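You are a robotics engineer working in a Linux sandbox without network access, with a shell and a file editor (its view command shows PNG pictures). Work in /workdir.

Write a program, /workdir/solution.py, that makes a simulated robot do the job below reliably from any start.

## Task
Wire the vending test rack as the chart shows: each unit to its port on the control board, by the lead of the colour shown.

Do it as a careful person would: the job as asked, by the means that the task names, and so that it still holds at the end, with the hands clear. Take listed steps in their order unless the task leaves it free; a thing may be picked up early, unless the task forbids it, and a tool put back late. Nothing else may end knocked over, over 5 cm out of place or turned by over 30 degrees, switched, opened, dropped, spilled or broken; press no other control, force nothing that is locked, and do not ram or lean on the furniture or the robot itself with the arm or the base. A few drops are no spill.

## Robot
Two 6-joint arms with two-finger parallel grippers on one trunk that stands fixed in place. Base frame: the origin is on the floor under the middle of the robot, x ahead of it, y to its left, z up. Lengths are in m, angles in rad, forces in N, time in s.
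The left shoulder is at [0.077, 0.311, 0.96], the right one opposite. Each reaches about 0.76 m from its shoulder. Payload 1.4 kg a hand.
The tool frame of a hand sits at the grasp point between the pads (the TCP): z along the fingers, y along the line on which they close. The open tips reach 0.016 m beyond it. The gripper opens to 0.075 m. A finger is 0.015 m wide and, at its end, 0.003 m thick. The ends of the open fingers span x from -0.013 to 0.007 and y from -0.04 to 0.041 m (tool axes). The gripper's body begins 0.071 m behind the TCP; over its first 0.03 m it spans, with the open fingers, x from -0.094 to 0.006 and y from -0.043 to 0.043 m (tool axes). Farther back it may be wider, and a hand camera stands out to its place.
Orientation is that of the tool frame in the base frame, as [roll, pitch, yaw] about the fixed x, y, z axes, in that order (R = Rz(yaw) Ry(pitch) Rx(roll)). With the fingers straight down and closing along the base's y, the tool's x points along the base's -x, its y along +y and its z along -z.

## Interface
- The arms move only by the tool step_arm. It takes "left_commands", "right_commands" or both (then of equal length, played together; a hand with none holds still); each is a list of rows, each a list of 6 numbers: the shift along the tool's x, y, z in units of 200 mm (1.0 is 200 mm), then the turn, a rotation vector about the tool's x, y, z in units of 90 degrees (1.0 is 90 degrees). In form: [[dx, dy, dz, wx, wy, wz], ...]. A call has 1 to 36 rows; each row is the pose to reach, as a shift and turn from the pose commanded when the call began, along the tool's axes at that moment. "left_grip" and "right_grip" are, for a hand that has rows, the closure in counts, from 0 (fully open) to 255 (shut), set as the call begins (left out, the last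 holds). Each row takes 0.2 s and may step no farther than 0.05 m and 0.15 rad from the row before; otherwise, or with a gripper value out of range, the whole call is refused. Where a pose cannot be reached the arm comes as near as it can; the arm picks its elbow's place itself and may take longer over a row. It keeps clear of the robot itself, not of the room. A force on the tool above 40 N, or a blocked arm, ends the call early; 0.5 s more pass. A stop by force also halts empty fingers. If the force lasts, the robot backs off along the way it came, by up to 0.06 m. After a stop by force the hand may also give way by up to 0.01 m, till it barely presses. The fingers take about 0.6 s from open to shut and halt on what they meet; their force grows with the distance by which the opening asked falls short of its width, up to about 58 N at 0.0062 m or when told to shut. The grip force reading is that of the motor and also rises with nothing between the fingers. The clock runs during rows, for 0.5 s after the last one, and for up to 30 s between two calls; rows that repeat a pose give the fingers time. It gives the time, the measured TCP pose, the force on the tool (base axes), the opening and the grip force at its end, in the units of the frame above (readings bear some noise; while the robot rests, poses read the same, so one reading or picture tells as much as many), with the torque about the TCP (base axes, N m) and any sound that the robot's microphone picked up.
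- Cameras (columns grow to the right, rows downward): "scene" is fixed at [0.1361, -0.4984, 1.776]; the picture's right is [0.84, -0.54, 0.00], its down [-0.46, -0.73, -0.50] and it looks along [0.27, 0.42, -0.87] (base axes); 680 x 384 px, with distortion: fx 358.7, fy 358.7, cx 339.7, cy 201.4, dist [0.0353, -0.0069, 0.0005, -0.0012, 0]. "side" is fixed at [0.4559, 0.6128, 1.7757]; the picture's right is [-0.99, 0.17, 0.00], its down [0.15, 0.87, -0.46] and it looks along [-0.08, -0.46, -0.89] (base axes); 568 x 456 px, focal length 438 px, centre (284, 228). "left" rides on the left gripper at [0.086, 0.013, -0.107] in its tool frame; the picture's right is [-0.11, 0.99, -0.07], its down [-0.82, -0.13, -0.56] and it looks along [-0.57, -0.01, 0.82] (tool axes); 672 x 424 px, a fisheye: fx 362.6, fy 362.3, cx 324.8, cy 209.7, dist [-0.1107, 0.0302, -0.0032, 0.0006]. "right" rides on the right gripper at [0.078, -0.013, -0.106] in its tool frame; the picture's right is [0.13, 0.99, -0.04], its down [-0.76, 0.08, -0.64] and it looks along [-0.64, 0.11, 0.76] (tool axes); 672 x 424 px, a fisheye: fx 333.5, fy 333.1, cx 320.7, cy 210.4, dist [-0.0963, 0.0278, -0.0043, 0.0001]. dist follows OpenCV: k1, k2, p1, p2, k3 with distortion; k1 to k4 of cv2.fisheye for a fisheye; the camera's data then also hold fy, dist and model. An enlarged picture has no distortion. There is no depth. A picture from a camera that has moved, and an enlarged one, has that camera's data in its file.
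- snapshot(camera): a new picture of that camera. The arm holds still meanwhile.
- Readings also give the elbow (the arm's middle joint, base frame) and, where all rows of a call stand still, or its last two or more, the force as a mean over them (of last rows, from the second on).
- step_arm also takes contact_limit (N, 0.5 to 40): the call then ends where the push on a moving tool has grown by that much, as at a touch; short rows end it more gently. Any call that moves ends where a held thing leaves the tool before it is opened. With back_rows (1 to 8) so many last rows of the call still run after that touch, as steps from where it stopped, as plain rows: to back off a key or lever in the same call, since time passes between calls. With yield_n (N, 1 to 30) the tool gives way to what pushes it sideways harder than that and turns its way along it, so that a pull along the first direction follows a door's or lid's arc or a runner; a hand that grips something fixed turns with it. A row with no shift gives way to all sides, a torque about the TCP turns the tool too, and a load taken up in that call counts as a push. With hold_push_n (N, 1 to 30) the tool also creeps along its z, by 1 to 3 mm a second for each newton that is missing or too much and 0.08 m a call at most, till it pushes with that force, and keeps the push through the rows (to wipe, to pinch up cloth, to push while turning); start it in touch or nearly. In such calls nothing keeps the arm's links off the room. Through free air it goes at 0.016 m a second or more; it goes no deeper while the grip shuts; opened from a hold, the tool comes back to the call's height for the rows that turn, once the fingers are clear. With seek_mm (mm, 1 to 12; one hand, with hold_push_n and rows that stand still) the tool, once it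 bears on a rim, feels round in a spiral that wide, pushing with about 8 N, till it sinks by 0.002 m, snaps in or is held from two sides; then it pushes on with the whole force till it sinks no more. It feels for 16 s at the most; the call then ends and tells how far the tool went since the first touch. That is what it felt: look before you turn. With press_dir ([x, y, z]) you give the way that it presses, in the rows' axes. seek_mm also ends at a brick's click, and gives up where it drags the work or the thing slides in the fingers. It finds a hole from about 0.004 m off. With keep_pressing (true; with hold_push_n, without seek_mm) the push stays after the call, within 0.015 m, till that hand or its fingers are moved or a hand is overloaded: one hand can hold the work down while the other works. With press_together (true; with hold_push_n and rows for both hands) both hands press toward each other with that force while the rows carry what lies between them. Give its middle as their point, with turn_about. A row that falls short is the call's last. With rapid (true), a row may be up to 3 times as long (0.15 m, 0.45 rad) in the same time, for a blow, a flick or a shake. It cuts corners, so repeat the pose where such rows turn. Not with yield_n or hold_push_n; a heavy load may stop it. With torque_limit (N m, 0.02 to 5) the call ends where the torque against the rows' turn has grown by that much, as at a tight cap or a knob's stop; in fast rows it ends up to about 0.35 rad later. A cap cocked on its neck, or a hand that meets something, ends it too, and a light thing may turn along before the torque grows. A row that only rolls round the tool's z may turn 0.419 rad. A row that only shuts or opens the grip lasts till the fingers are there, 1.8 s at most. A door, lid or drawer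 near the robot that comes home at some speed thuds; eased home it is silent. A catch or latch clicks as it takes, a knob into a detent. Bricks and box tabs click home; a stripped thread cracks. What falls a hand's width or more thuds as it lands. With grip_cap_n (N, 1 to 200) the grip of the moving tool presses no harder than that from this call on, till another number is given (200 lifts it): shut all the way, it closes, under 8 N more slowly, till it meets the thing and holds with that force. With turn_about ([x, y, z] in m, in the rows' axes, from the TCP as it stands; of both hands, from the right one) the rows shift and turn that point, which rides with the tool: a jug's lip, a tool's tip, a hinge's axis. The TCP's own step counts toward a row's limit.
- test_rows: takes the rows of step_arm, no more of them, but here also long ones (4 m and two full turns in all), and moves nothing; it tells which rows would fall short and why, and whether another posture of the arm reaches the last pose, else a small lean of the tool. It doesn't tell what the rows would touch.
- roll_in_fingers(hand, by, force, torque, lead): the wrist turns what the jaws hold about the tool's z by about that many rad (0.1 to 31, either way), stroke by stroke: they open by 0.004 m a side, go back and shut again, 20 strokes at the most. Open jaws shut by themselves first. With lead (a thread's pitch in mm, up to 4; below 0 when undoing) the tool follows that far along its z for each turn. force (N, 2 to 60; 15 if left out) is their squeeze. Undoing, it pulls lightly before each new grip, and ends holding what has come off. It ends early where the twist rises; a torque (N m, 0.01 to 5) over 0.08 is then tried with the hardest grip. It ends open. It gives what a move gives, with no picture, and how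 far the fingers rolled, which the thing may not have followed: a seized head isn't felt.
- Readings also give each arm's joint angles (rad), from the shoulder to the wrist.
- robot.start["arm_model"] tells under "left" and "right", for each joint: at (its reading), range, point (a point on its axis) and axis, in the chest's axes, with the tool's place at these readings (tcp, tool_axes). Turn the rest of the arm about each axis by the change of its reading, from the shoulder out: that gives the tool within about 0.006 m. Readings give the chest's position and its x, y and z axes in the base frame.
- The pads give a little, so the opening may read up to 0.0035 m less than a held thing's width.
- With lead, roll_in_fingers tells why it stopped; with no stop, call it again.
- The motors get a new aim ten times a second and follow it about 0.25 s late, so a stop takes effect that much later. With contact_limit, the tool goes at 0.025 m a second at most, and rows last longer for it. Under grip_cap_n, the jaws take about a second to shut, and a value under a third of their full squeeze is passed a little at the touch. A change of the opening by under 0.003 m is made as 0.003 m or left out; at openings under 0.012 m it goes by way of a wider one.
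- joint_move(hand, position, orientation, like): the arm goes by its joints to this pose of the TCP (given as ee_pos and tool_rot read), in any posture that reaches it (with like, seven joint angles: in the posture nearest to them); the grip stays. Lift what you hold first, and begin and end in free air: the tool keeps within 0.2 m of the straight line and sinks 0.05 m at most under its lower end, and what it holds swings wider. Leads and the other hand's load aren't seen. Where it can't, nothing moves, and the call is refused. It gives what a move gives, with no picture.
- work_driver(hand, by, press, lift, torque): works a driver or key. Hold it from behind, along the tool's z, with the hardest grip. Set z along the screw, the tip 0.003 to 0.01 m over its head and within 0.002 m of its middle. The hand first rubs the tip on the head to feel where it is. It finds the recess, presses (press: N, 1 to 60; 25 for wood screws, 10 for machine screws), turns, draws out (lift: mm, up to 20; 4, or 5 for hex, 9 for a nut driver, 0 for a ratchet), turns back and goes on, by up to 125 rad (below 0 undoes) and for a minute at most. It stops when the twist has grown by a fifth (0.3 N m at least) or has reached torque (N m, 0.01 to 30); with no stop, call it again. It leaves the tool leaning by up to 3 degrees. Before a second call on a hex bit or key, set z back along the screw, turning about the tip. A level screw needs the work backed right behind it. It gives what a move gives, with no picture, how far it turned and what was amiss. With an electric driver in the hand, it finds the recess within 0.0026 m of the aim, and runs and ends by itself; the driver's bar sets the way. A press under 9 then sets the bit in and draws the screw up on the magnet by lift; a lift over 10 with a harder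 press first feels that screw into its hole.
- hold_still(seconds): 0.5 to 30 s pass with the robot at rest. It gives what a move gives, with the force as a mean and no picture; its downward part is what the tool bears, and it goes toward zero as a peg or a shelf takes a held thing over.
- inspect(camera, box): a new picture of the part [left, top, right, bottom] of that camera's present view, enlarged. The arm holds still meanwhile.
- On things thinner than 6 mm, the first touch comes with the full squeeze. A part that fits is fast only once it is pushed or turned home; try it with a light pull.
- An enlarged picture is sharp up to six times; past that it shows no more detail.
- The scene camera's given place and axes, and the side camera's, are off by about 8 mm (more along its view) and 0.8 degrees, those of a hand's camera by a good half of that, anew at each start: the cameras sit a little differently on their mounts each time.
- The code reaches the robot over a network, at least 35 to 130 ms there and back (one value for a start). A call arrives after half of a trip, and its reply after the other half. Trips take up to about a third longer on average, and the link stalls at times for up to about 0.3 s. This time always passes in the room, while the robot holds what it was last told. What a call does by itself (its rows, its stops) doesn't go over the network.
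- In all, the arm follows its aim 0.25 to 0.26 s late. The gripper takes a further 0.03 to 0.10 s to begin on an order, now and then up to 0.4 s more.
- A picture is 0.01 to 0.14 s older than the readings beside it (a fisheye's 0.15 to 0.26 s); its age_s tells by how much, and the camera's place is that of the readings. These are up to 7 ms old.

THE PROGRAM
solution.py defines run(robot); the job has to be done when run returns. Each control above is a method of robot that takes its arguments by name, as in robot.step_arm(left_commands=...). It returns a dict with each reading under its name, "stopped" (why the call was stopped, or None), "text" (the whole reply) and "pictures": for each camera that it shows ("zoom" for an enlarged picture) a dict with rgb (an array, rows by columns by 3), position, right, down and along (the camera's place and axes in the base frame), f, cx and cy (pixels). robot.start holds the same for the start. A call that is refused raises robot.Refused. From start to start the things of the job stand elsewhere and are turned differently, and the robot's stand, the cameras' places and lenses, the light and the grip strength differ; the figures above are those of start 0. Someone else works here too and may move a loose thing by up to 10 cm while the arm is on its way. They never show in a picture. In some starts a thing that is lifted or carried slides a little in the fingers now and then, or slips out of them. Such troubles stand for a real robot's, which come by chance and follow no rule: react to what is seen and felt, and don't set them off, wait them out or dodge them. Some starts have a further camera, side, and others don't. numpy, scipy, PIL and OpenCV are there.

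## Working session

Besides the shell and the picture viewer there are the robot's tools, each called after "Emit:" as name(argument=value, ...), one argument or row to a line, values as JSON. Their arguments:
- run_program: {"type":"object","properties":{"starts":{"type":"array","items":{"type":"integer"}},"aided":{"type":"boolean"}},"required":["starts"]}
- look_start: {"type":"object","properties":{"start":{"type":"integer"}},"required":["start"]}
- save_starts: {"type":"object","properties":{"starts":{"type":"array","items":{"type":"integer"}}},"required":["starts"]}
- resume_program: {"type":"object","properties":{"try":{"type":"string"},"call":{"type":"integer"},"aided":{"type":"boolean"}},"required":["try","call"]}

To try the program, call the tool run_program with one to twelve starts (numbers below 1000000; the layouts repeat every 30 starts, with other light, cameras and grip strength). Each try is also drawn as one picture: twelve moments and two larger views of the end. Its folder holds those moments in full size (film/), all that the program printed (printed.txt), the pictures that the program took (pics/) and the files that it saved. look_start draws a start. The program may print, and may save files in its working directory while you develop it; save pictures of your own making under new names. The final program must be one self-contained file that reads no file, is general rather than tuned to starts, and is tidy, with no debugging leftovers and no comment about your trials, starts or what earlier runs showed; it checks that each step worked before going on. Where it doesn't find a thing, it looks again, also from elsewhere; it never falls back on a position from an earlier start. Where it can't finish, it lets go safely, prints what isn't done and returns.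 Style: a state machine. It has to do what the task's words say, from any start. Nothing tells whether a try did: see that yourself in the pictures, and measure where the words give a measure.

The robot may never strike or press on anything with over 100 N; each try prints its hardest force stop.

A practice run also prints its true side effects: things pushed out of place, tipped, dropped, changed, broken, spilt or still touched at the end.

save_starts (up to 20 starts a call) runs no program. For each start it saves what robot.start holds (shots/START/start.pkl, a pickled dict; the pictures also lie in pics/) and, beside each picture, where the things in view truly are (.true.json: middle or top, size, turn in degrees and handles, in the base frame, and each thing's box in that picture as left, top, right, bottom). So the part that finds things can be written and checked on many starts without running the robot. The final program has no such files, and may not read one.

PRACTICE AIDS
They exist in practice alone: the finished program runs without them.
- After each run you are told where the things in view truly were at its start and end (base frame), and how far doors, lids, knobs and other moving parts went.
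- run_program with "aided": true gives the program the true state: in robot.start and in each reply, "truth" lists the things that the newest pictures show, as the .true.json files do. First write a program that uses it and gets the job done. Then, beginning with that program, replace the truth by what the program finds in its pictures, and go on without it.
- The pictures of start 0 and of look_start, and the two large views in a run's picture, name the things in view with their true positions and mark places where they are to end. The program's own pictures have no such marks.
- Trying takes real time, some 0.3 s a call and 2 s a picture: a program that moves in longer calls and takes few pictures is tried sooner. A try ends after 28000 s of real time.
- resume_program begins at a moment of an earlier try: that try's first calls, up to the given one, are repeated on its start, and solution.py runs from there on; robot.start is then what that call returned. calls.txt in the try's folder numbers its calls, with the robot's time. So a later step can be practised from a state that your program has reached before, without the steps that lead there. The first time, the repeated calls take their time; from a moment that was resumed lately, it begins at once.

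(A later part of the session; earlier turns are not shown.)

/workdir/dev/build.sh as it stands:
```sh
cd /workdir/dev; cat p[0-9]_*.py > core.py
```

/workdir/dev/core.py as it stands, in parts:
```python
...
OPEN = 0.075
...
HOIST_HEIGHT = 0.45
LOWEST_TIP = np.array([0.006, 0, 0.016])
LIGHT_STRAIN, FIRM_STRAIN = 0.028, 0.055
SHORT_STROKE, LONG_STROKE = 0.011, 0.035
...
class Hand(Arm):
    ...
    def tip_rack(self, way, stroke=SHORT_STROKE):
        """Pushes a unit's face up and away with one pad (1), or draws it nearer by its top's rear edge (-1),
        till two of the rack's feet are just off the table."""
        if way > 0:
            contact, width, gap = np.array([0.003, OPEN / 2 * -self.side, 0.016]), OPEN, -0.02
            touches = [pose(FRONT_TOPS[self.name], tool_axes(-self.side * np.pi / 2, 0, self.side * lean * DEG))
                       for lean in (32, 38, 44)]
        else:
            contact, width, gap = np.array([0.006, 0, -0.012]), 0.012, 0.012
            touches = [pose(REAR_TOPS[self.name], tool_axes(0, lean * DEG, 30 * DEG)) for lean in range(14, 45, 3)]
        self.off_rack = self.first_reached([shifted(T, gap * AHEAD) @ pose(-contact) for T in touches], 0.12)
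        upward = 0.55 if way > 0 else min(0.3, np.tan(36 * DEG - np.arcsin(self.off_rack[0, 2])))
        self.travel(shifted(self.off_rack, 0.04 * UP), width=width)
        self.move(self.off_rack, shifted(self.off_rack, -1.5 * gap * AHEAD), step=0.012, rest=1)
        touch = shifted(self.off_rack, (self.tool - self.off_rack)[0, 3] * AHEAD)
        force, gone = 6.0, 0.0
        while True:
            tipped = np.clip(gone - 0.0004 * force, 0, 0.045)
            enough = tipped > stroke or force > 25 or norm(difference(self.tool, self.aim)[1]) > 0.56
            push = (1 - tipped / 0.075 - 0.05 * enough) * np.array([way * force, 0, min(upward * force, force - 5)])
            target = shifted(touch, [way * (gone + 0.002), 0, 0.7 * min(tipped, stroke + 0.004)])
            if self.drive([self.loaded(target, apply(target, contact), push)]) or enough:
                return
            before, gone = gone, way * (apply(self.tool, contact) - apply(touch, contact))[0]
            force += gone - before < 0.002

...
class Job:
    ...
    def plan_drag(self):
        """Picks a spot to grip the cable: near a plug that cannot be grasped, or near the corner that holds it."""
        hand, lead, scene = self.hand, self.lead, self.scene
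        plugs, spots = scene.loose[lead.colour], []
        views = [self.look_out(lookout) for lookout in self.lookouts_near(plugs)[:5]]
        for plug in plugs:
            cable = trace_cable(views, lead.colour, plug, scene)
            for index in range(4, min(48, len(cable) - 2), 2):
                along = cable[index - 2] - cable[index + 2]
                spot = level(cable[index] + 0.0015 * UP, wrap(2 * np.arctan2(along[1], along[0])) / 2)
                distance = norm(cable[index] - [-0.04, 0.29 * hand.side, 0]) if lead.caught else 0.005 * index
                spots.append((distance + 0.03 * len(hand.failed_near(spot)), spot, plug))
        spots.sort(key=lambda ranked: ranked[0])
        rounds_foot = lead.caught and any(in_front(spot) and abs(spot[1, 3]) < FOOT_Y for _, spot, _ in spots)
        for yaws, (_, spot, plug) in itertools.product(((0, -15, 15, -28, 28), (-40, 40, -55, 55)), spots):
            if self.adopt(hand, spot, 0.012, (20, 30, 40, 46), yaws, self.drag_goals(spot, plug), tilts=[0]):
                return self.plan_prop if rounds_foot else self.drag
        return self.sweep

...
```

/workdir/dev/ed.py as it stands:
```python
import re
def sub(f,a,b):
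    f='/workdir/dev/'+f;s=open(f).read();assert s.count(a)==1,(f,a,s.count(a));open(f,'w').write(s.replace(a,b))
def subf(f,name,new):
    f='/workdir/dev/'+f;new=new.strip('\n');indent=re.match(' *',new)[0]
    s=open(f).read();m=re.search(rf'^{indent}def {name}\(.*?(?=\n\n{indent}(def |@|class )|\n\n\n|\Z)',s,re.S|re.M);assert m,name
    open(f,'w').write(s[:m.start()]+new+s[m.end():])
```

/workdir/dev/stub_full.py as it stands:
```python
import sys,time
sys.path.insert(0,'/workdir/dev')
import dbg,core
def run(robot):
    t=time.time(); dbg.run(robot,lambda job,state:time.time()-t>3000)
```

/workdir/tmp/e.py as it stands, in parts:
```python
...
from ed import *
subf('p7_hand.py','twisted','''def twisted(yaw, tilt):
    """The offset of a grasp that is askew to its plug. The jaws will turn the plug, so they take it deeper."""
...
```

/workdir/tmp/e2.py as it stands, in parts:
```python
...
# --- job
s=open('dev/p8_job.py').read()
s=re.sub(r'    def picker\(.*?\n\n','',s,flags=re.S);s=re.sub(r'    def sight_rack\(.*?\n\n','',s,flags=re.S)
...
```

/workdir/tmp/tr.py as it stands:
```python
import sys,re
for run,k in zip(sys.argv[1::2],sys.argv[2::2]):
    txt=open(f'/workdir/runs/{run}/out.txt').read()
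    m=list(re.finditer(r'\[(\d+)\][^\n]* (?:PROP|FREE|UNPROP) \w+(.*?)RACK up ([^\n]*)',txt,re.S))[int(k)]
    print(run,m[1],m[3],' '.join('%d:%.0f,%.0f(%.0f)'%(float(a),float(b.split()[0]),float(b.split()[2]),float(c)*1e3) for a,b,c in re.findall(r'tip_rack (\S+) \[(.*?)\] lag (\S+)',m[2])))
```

```bash
cd /workdir && cat dev/dbg.py && cat dev/p5_arm.py
```

```text
from harness import *
import core,functools,traceback
from core import *
from exp import true_rack,true_plugs
def fmt(x):
    if isinstance(x,np.ndarray) and x.shape==(4,4): return show(x)
    if isinstance(x,(tuple,list)): return '('+', '.join(map(fmt,x))+')'
    if isinstance(x,(float,np.floating)): return '%.2f'%x
    if isinstance(x,Grasp): return f'twist {show(x.twist)[10:]} hold {show(x.hold)} open {x.opening:.3f} plug {show(x.plug)}'
    return str(x)
def spy(cls,name,extra=lambda s,*a:''):
    f=getattr(cls,name)
    @functools.wraps(f)
    def g(s,*a,**k):
        r=f(s,*a,**k);print('     ',name,fmt(r),extra(s,*a));return r
    setattr(cls,name,g)
spy(Hand,'confirm');spy(Hand,'plan_grasp');spy(Hand,'in_socket');spy(Hand,'measure_hold',lambda s,*a:f'w {s.width} {fmt(s.hold)}')
spy(Arm,'centre_camera',lambda s,*a:np.round((s.mount-s.given_mount)[:3,3]*1e3,1));spy(Arm,'calibrate',lambda s,*a:fmt(inv(s.base)))
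spy(Hand,'sight_rack',lambda s,*a:'W '+fmt(inv(s.base)) if s.hold is None else fmt(s.held))
spy(Hand,'press',lambda s,p,f,*a:f'F {f} {'snap'*s.snaps} read {np.round(s.force,1)} enc {fmt(s.held)} w {s.width}')
_d=Arm.drive
def drive(s,*a,**k):
    r=_d(s,*a,**k)
    if r or s.robot.last.get('heard'): print('      !!',s.name,r,s.robot.last.get('heard'),fmt(s.tool),np.round(s.force,1))
    fr=sys._getframe(1)
    if fr.f_code.co_name in('tip_rack','tug') and fr.f_locals['force']>8:print('      ',fr.f_code.co_name,fr.f_locals['force'],np.round(s.tool[:3,3]*1e3,1),'lag %.3f'%s.lag,np.round(s.force),s.width)
    return r
spy(Hand,'pull',lambda s,*a:np.round(s.tool[:3,3]*1e3));spy(Arm,'settle',lambda s,T,w:np.round((s.tool-T)[:3,3]*1e3,1))
Arm.drive=drive
def save(job,state):
    os.makedirs('st',exist_ok=True);robot=job.hands[0].robot
    for h in job.hands:h.robot=None
    pickle.dump((job,state.__name__),open(f'st/{robot.n:04d}.pkl','wb'))
    for h in job.hands:h.robot=robot
def loop(job,state,stop=lambda job,state:False):
    robot=job.hands[0].robot;t0=time.time();last=-1
    while state and not stop(job,state):
        tr=''
        if robot.rack and job.lead: tr=fmt(true_plugs(robot.truth,job.lead.colour,true_rack([robot.rack])))
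        print(f'[{robot.n}] t={robot.clock:.0f} rt={time.time()-t0:.0f}',state.__name__.upper(),job.lead and job.lead.colour,job.socket,tr if state.__name__ in('plan','enter','choose_lead','check','drag','put_back') else '')
        if robot.n!=last: save(job,state)
        last=robot.n
        try: state=state()
        except Exception: traceback.print_exc(file=sys.stdout);break
    print('END',sorted(job.scene.filled),len(job.scene.filled))
def run(robot,stop=lambda job,state:False):
    sys.stdout=open('out.txt','w',1)
    job=Job(Proxy(robot));loop(job,job.calibrate,stop)
def patch(job):
    if not hasattr(job,'latched'):
        job.latched=set(job.scene.filled);job.repushes=dict.fromkeys(SOCKETS,0)
        for h in job.hands:h.snaps=0;h.failed_grasps=[]
    for h in job.hands:h.__dict__.setdefault('off_rack',None);h.__dict__.setdefault('askew',False);h.__dict__.setdefault('command_known',True)
    job.hands[1].partner,job.hands[0].partner=job.hands
    for l in job.leads:l.__dict__.setdefault('tippings',0);l.__dict__.setdefault('caught',False);l.__dict__.setdefault('propped',False)
    return job
def restore(robot,run,n):
    sys.stdout=open('out.txt','w',1)
    job,name=pickle.load(open(f'/workdir/runs/{run}/st/{n:04d}.pkl','rb'));robot=Proxy(robot,n)
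    for h in job.hands:h.robot=robot
    return patch(job),getattr(job,name,None)
# ---------------------------------------------------------------------------------------------- the arms

OPEN = 0.075
JOINT_GIVE = np.array([0, 0.04, 0.025, 0.02, 0, 0])
STIFFNESS = np.array([80.0, 80.0, 80.0, 10.0, 10.0, 10.0])
CAMERA_FIELD = np.array([0.85, 0.62])
FINGERTIPS = np.array([[0.004, -0.039, 0.016], [0.004, 0.039, 0.016]])


class Chain:
    """Forward and inverse kinematics of one arm, for many poses at once."""

    def __init__(self, model, chest):
        self.used = [k for k, axis in enumerate(model["axis"]) if norm(np.array(axis)) > 0.5]
        self.rest = np.array(model["at"])[self.used]
        self.low, self.high = np.array(model["range"])[self.used].T
        self.points = apply(chest, np.array(model["point"])[self.used])
        self.axes = unit(np.array(model["axis"])[self.used]) @ chest[:3, :3].T
        self.tool = chest @ pose(model["tcp"], Rotation.from_matrix(np.array(model["tool_axes"]).T).as_matrix())

    def forward(self, angles):
        """Tool poses, joint places and joint axes for rows of joint angles."""
        R, shift = np.tile(np.eye(3), (len(angles), 1, 1)), np.zeros((len(angles), 3))
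        places, axes = [], []
        for point, axis, turn in zip(self.points, self.axes, (angles - self.rest).T):
            places.append(R @ point + shift)
            axes.append(R @ axis)
            K = np.cross(np.eye(3), axis)
            R = R @ (np.eye(3) + np.sin(turn)[:, None, None] * K + (1 - np.cos(turn))[:, None, None] * (K @ K))
            shift = places[-1] - R @ point
        tools = np.tile(np.eye(4), (len(angles), 1, 1))
        tools[:, :3, :3], tools[:, :3, 3] = R, shift
        return tools @ self.tool, np.stack(places, 1), np.stack(axes, 1)

    def sag(self, angles):
        """How far each joint gives under the hand's weight."""
        tools, places, axes = self.forward(angles)
        weight_at = (places[:, -1] + tools[:, :3, 3]) / 2
        return (np.cross(weight_at[:, None] - places, -UP) * axes).sum(2) * JOINT_GIVE

    def solve(self, targets, margin=0.0, near=None):
        """Joint angles for tool poses, and whether each is reached with the elbow bent and off the limits."""
        targets = np.array(targets).reshape(-1, 4, 4)
        upper_arm, forearm = unit(np.diff(self.points[1:4], axis=0))
        low, high = self.low + margin, self.high - margin
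        low[2] = self.rest[2] - np.arccos(upper_arm @ forearm) + max(0.03, 0.2 + 3 * margin)
        angles = np.broadcast_to(np.clip(self.rest if near is None else near, low, high), (len(targets), 6))
        for _ in range(40):
            tools, places, axes = self.forward(angles)
            shift = targets[:, :3, 3] - tools[:, :3, 3]
            turn = rotvec(targets[:, :3, :3] @ tools[:, :3, :3].transpose(0, 2, 1))
            error = np.concatenate([shift, 0.25 * turn], 1)
            Jt = np.concatenate([np.cross(axes, tools[:, None, :3, 3] - places), 0.25 * axes], 2)
            damping = (1e-5 + 0.02 * norm(error))[:, None, None] * np.eye(6)
            for _ in range(2):
                step = np.linalg.solve(Jt @ Jt.transpose(0, 2, 1) + damping, Jt @ error[..., None])[..., 0]
                Jt[np.where(step < 0, angles <= low, angles >= high)] = 0
            angles = np.clip(angles + step * np.minimum(1, 0.5 / (norm(step) + 1e-9))[:, None], low, high)
            if norm(step).max() < 2e-5:
                break
        return angles, norm(error) < 1e-3


def picture_pose(picture):
    axes = np.array([picture["right"], picture["down"], picture["along"]], float).T
    return pose(picture["position"], Rotation.from_matrix(axes).as_matrix())


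class Arm:
    """One arm with its camera. All poses that go in and out are the hand's true ones, in the rack's frame.

    They differ from the readings by the joints' offsets and sag; the offsets and the rack's place are learnt
    from sights of the rack.
    """

    def __init__(self, robot, name):
        self.robot, self.name, self.partner = robot, name, None
        self.side = 1 if name == "left" else -1
        start = robot.start
        self.chain = Chain(start["arm_model"][name], pose(start["chest position"], np.array(start["chest axes"]).T))
        self.base, self.offsets, self.snaps = np.eye(4), np.zeros(6), 0
        self.read(start)
        self.command, self.command_known = self.angles.copy(), True
        self.lens = {key: value for key, value in start["pictures"][name].items() if key != "rgb"}
        self.given_mount = inv(self.reading) @ picture_pose(self.lens)
        self.mount = self.given_mount.copy()

    def read(self, reply):
        rotation = Rotation.from_euler("xyz", reply[self.name + "_tool_rot"]).as_matrix()
        self.angles = np.array(reply[self.name + "_joint angles"])[self.chain.used]
        self.take_reading(pose(reply[self.name + "_ee_pos"], rotation))
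        self.force = self.base[:3, :3] @ reply[self.name + "_contact_force"]
        self.width = reply[self.name + "_width"]
        self.listen(reply)

    def listen(self, reply):
        self.snaps += "snap" in (reply.get("heard") or "")

    def take_reading(self, reading):
        self.reading = reading
        self.angles = self.chain.solve(reading, -0.2, self.angles)[0][0]

    def true_pose(self, angles):
        angles = np.atleast_2d(angles)
        return self.base @ self.chain.forward(angles + self.offsets + self.chain.sag(angles))[0]

    def solve(self, poses, margin=0.03):
        """The motor angles that put the hand at each pose, and whether the arm can take them."""
        true_angles, reached = self.chain.solve(inv(self.base) @ np.array(poses), -0.1)
        angles = true_angles - self.offsets
        angles -= self.chain.sag(angles - self.chain.sag(angles))
        allowed, within = self.chain.solve(self.chain.forward(angles)[0], margin, angles + 1e-3)
        return allowed, reached & within

    @property
    def tool(self):
        return self.true_pose(self.angles)[0]

    @property
    def aim(self):
        return self.true_pose(self.command)[0]

    @property
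    def lag(self):
        return norm((self.aim - self.tool)[:3, 3])

    @property
    def shoulder(self):
        return apply(self.base, self.chain.points[1])

    def stretch(self, place):
        return norm((place - self.shoulder)[:2])

    def calibrate(self, sights):
        """Fits the rack's place and the joints' offsets to pairs of motor angles and camera poses."""
        angles, cameras = (np.array(column) for column in zip(*sights))
        rough = cameras[0] @ inv(self.chain.forward(angles[:1])[0][0] @ self.mount)
        mount = self.mount
        spread = np.r_[0.004, 0.004, 1e-4, 0.01, 0.01, 0.06, 0.06, 0.06, [0.001] * 3, [0.008] * 3]

        def misfit(x):
            self.base = level(x[:3], x[3]) @ pose(rotation=rot([x[4], x[5], 0]))
            self.offsets, self.mount = x[6:12], nudged(mount, x[12:18])
            errors = [np.r_[difference(T @ self.mount, camera)] for T, camera in zip(self.true_pose(angles), cameras)]
            return np.r_[(errors / np.repeat([0.0015, 0.004], 3)).ravel(), x[4:] / spread]

        fit = least_squares(misfit, np.r_[rough[:3, 3], heading_of(rough), np.zeros(14)], loss="soft_l1")
        return np.median(np.abs(misfit(fit.x))) < 2

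    def centre_camera(self, views):
        """Corrects the camera's place on the hand by the open fingertips, which stay dark in all the views."""
        brightest = cv2.GaussianBlur(np.max([view.rgb.max(2) for view in views], 0), (0, 0), 0.7)
        view = View(dict(rgb=views[0].rgb, f=views[0].f, cx=views[0].centre[0], cy=views[0].centre[1]), self.mount)
        span = 0.14 * view.f
        across, ahead = np.meshgrid(np.arange(-span, span, 0.25), np.arange(-1.5 * span, span, 0.25))
        tips = []
        for tip in FINGERTIPS:
            pixel = view.project(tip)
            forward = unit(pixel - view.project(tip + [0, 0.003 * np.sign(tip[1]), -0.02]))
            grid = pixel + ahead[..., None] * forward + across[..., None] * [-forward[1], forward[0]]
            patch = sample(brightest, grid)
            dark, light = np.percentile(patch, [2, 60])
            labels, count = ndimage.label(patch < 0.55 * dark + 0.45 * light)
            if not count:
                return False
            finger = labels == 1 + np.argmax(np.bincount(labels.ravel())[1:])
            tips.append(grid[finger & (ahead > ahead[finger].max() - 0.005 * view.f)].mean(0))
        fit = least_squares(lambda shift: (view.project(FINGERTIPS - shift) - tips).ravel(), np.zeros(3))
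        if norm(fit.x) > 0.035 or norm(fit.fun) > 0.02 * view.f:
            return False
        self.mount = shifted(self.mount, fit.x)
        return True

    def within_reach(self, T):
        """This pose, drawn toward the shoulder as far as it takes to reach it."""
        inward = unit((self.shoulder - T[:3, 3]) * [1, 1, 0])
        poses = [shifted(T, inward * shift) for shift in np.arange(0, 0.25, 0.01)]
        return poses[np.argmax(self.solve(poses)[1])]

    def drive(self, path, width=None, **options):
        """Runs through motor angles, with a row for each or more. Gives why the robot stopped early, or None."""
        if width is not None:
            options[self.name + "_grip"] = int(round(255 * (1 - width / OPEN)))
        path = np.array([self.command, *path])
        for _ in range(2):
            poses = self.chain.forward(path)[0]
            counts = [len(between(A, B, 0.045, 0.14)) for A, B in zip(poses, poses[1:])]
            path = np.vstack([path[0], *[np.linspace(a, b, n + 1)[1:] for a, b, n in zip(path, path[1:], counts)]])
        for first in range(1, len(path), 36):
            part = path[first:first + 36]
            steps = inv(self.chain.forward(self.command[None])[0][0]) @ self.chain.forward(part)[0]
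            rows = [[*map(float, T[:3, 3] / 0.2), *map(float, rotvec(T[:3, :3]) / (np.pi / 2))] for T in steps]
            reply = self.robot.step_arm(**{self.name + "_commands": rows}, **options)
            self.read(reply)
            self.partner.read(reply)
            self.command = part[-1]
            if "out of reach" in reply["text"]:
                self.command, self.command_known = self.angles, False
            if reply["stopped"]:
                for arm in (self, self.partner):
                    arm.command, arm.command_known = arm.angles, False
                return reply["stopped"]
        return None

    def restate(self):
        """Rows count from the pose last commanded. Where the robot has altered that, it is given anew, close by
        and with the joints off their limits."""
        angles, like = self.chain.solve(self.reading, 0.08, self.angles)[0], np.zeros(7)
        like[self.chain.used], target = angles[0], self.chain.forward(angles)[0][0]
        orientation = Rotation.from_matrix(target[:3, :3]).as_euler("xyz")
        with contextlib.suppress(self.robot.Refused):
            self.read(self.robot.joint_move(hand=self.name, position=target[:3, 3].tolist(),
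                                            orientation=orientation.tolist(), like=like.tolist()))
            self.command, self.command_known = angles[0], True

    def move(self, *waypoints, step=0.04, rest=0, **options):
        """Goes along straight lines through the waypoints and stands for rest rows."""
        poses = route([self.aim, *waypoints], step)
        return self.drive(self.solve(poses + poses[-1:] * rest, 0.01)[0], **options)

    def grip(self, width):
        self.drive([self.command] * 3, width=width)

    def correct(self, target, step=0.015):
        """Goes to a pose close by, allowing for how far friction leaves the hand from its aim."""
        shift, turn = difference(self.tool, self.aim)
        share = 1 / max(1, norm(shift) / 0.008, norm(turn) / 0.04)
        self.move(pose(target[:3, 3] + share * shift, rot(share * turn) @ target[:3, :3]), step=step, rest=1)

    def settle(self, target, within):
        """Corrects till the hand rests this near to a pose. False if something holds it back."""
        for _ in range(3):
            self.correct(target)
            if norm((target - self.tool)[:3, 3]) < within or self.lag > 0.014:
                break
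        return norm((target - self.tool)[:3, 3]) < within + 0.005

    def loaded(self, target, point, force):
        """The motor angles at which the soft joints hold the hand at a pose while a point of it exerts a force."""
        angles = self.solve([target], 0.01)[0][0]
        _, places, axes = self.chain.forward((angles + self.offsets)[None])
        leverage = np.cross(axes[0], apply(inv(self.base), point) - places[0]) @ self.base[:3, :3].T
        return angles + leverage @ force / STIFFNESS

    def look(self, target, half_width):
        """A picture round a point; half_width is the tangent of half the angle that it spans."""
        local = apply(inv(self.tool @ self.mount), target)
        wanted = local[:2] / max(local[2], 1e-3)
        middle = np.clip(wanted, -CAMERA_FIELD, CAMERA_FIELD)
        off = norm(unit(np.r_[wanted, 1]) - unit(np.r_[middle, 1]))
        return self.picture(middle, max(half_width, min(half_width + off, 0.7)))

    def picture(self, middle, half_width):
        lens = self.lens
        K = np.array([[lens["f"], 0, lens["cx"]], [0, lens.get("fy", lens["f"]), lens["cy"]], [0, 0, 1]])
        ends = np.add(middle, [[[-half_width, 0], [half_width, 0]]])
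        (left, row_a), (right, row_b) = cv2.fisheye.distortPoints(ends, K, np.array(lens["dist"], float))[0]
        row = int(np.clip((row_a + row_b) / 2, 8, 415))
        left = int(np.clip(left, 0, 640))
        box = [left, row - 8, int(np.clip(right, left + 24, 672)), row + 8]
        reply = self.robot.inspect(camera=self.name, box=box)
        picture = reply["pictures"]["zoom"]
        self.listen(reply)
        self.take_reading(picture_pose(picture) @ inv(self.given_mount))
        return View(picture, self.tool @ self.mount)
```

```bash
cd /workdir && python3 tmp/tr.py 064_start66 0 064_start66 1 064_start306 0 064_start306 1 064_start306 2 063_start96 0 063_start96 1; grep -n "FRONT_TOPS\|REAR_TOPS\|FOOT_Y\|SLIDING_FORCE\|FOOT_FRICTION" dev/p[1-6]*.py
```

```text
064_start66 61 ([0.575, 0.03, 0.803], -91.0, 4) 9:94,127(50) 10:94,127(56) 11:94,126(60) 12:92,127(65) 13:92,127(70) 14:92,127(75) 15:91,126(80) 16:91,127(85) 17:91,128(90) 18:90,127(94) 19:90,128(99) 20:88,129(104) 21:85,132(106) 21:84,132(103) 22:81,133(104) 22:80,134(96)
064_start66 101 ([0.574, 0.03, 0.804], -91.0, 5) 9:94,124(50) 10:94,125(56) 11:93,125(61) 12:93,125(66) 13:92,126(71) 14:91,126(75) 15:91,127(81) 16:90,127(85) 17:89,128(88) 18:88,129(94) 19:87,130(98) 20:85,131(101) 20:84,132(99) 21:84,132(104) 22:83,132(107) 23:83,133(112) 24:82,132(116) 25:76,137(115) 25:75,138(109) 26:75,138(107)
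064_start306 61 ([0.573, 0.03, 0.804], -91.0, 6) 9:95,123(51) 10:94,124(57) 11:94,124(62) 12:93,125(67) 13:93,126(72) 14:92,126(77) 15:92,126(82) 16:91,126(87) 17:90,127(90) 18:89,128(95) 19:87,128(98) 19:87,129(98) 20:86,129(102) 21:86,130(107) 22:86,130(111) 23:85,131(116) 24:75,136(113) 24:75,137(99)
064_start306 101 ([0.572, 0.03, 0.804], -90.0, 7) 9:95,125(52) 10:94,125(57) 11:94,125(62) 12:94,126(67) 13:93,126(72) 14:92,127(77) 15:90,128(81) 16:90,129(85) 17:89,129(90) 18:88,130(94) 19:88,130(99) 20:87,131(103) 21:87,131(108) 22:86,131(112) 23:86,131(117) 24:86,131(121) 25:76,137(119) 25:75,138(110) 26:73,139(106)
064_start306 200 ([0.564, 0.031, 0.808], -90.0, 14) 9:96,124(51) 10:96,125(57) 11:95,126(62) 12:95,126(67) 13:93,126(71) 14:93,128(76) 15:92,128(81) 16:91,128(85) 17:91,128(90) 18:90,128(94) 19:90,129(99) 20:90,128(104) 21:89,128(109) 22:84,132(110) 22:83,134(105) 23:77,136(105) 23:76,137(100) 24:72,140(100) 24:71,141(95) 25:61,145(91) 25:60,146(80) 26:59,148(75)
063_start96 73 ([0.517, 0.082, 0.818], -91.0, 12) 9:94,124(47) 10:93,123(52) 11:93,124(57) 12:93,124(62) 13:92,124(67) 14:90,125(70) 14:90,126(70) 15:89,126(74) 16:89,126(79) 17:89,126(85) 18:89,126(89) 19:88,126(93) 20:79,132(90) 20:65,139(69)
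063_start96 108 ([0.542, 0.083, 0.811], -93.0, 1) 9:26,139(102) 10:26,140(116) 11:26,140(131) 12:27,141(143) 13:29,142(152) 13:29,142(152) 14:30,142(165) 15:30,143(176) 16:30,143(178)
dev/p2_rack.py:7:FOOT_Y, FOOT_FRICTION, SLIDING_FORCE = 0.28, 0.6, 14
dev/p2_rack.py:8:REAR_TOPS = {"left": (0.088, 0.245, 0.124), "right": (0.088, -0.145, 0.110)}
dev/p2_rack.py:9:FRONT_TOPS = {"left": (0, 0.24, 0.104), "right": (0, -0.1, 0.092)}
```

```bash
cd /workdir/dev && python3 - <<'E'
from ed import *
sub('p7_hand.py',"LOWEST_TIP = np.array([0.006, 0, 0.016])\n","")
sub('p7_hand.py',"contact, width, gap = np.array([0.003, OPEN / 2 * -self.side, 0.016]), OPEN, -0.02","contact, width, gap, most = np.array([0.003, OPEN / 2 * -self.side, 0.016]), OPEN, -0.02, 25")
sub('p7_hand.py',"contact, width, gap = np.array([0.006, 0, -0.012]), 0.012, 0.012","contact, width, gap, most = np.array([0.006, 0, -0.012]), 0.012, 0.012, 31")
sub('p7_hand.py',"tipped > stroke or force > 25 or","tipped > stroke or force > most or")
sub('p8_job.py',"return self.plan_prop if rounds_foot else self.drag","return self.plan_prop if rounds_foot and not lead.propped else self.drag")
E
sh build.sh; grep -c LOWEST_TIP core.py; awk 'length>120' core.py; cp stub_full.py ../solution.py; python3 -c "import core"
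```

```text
0
```

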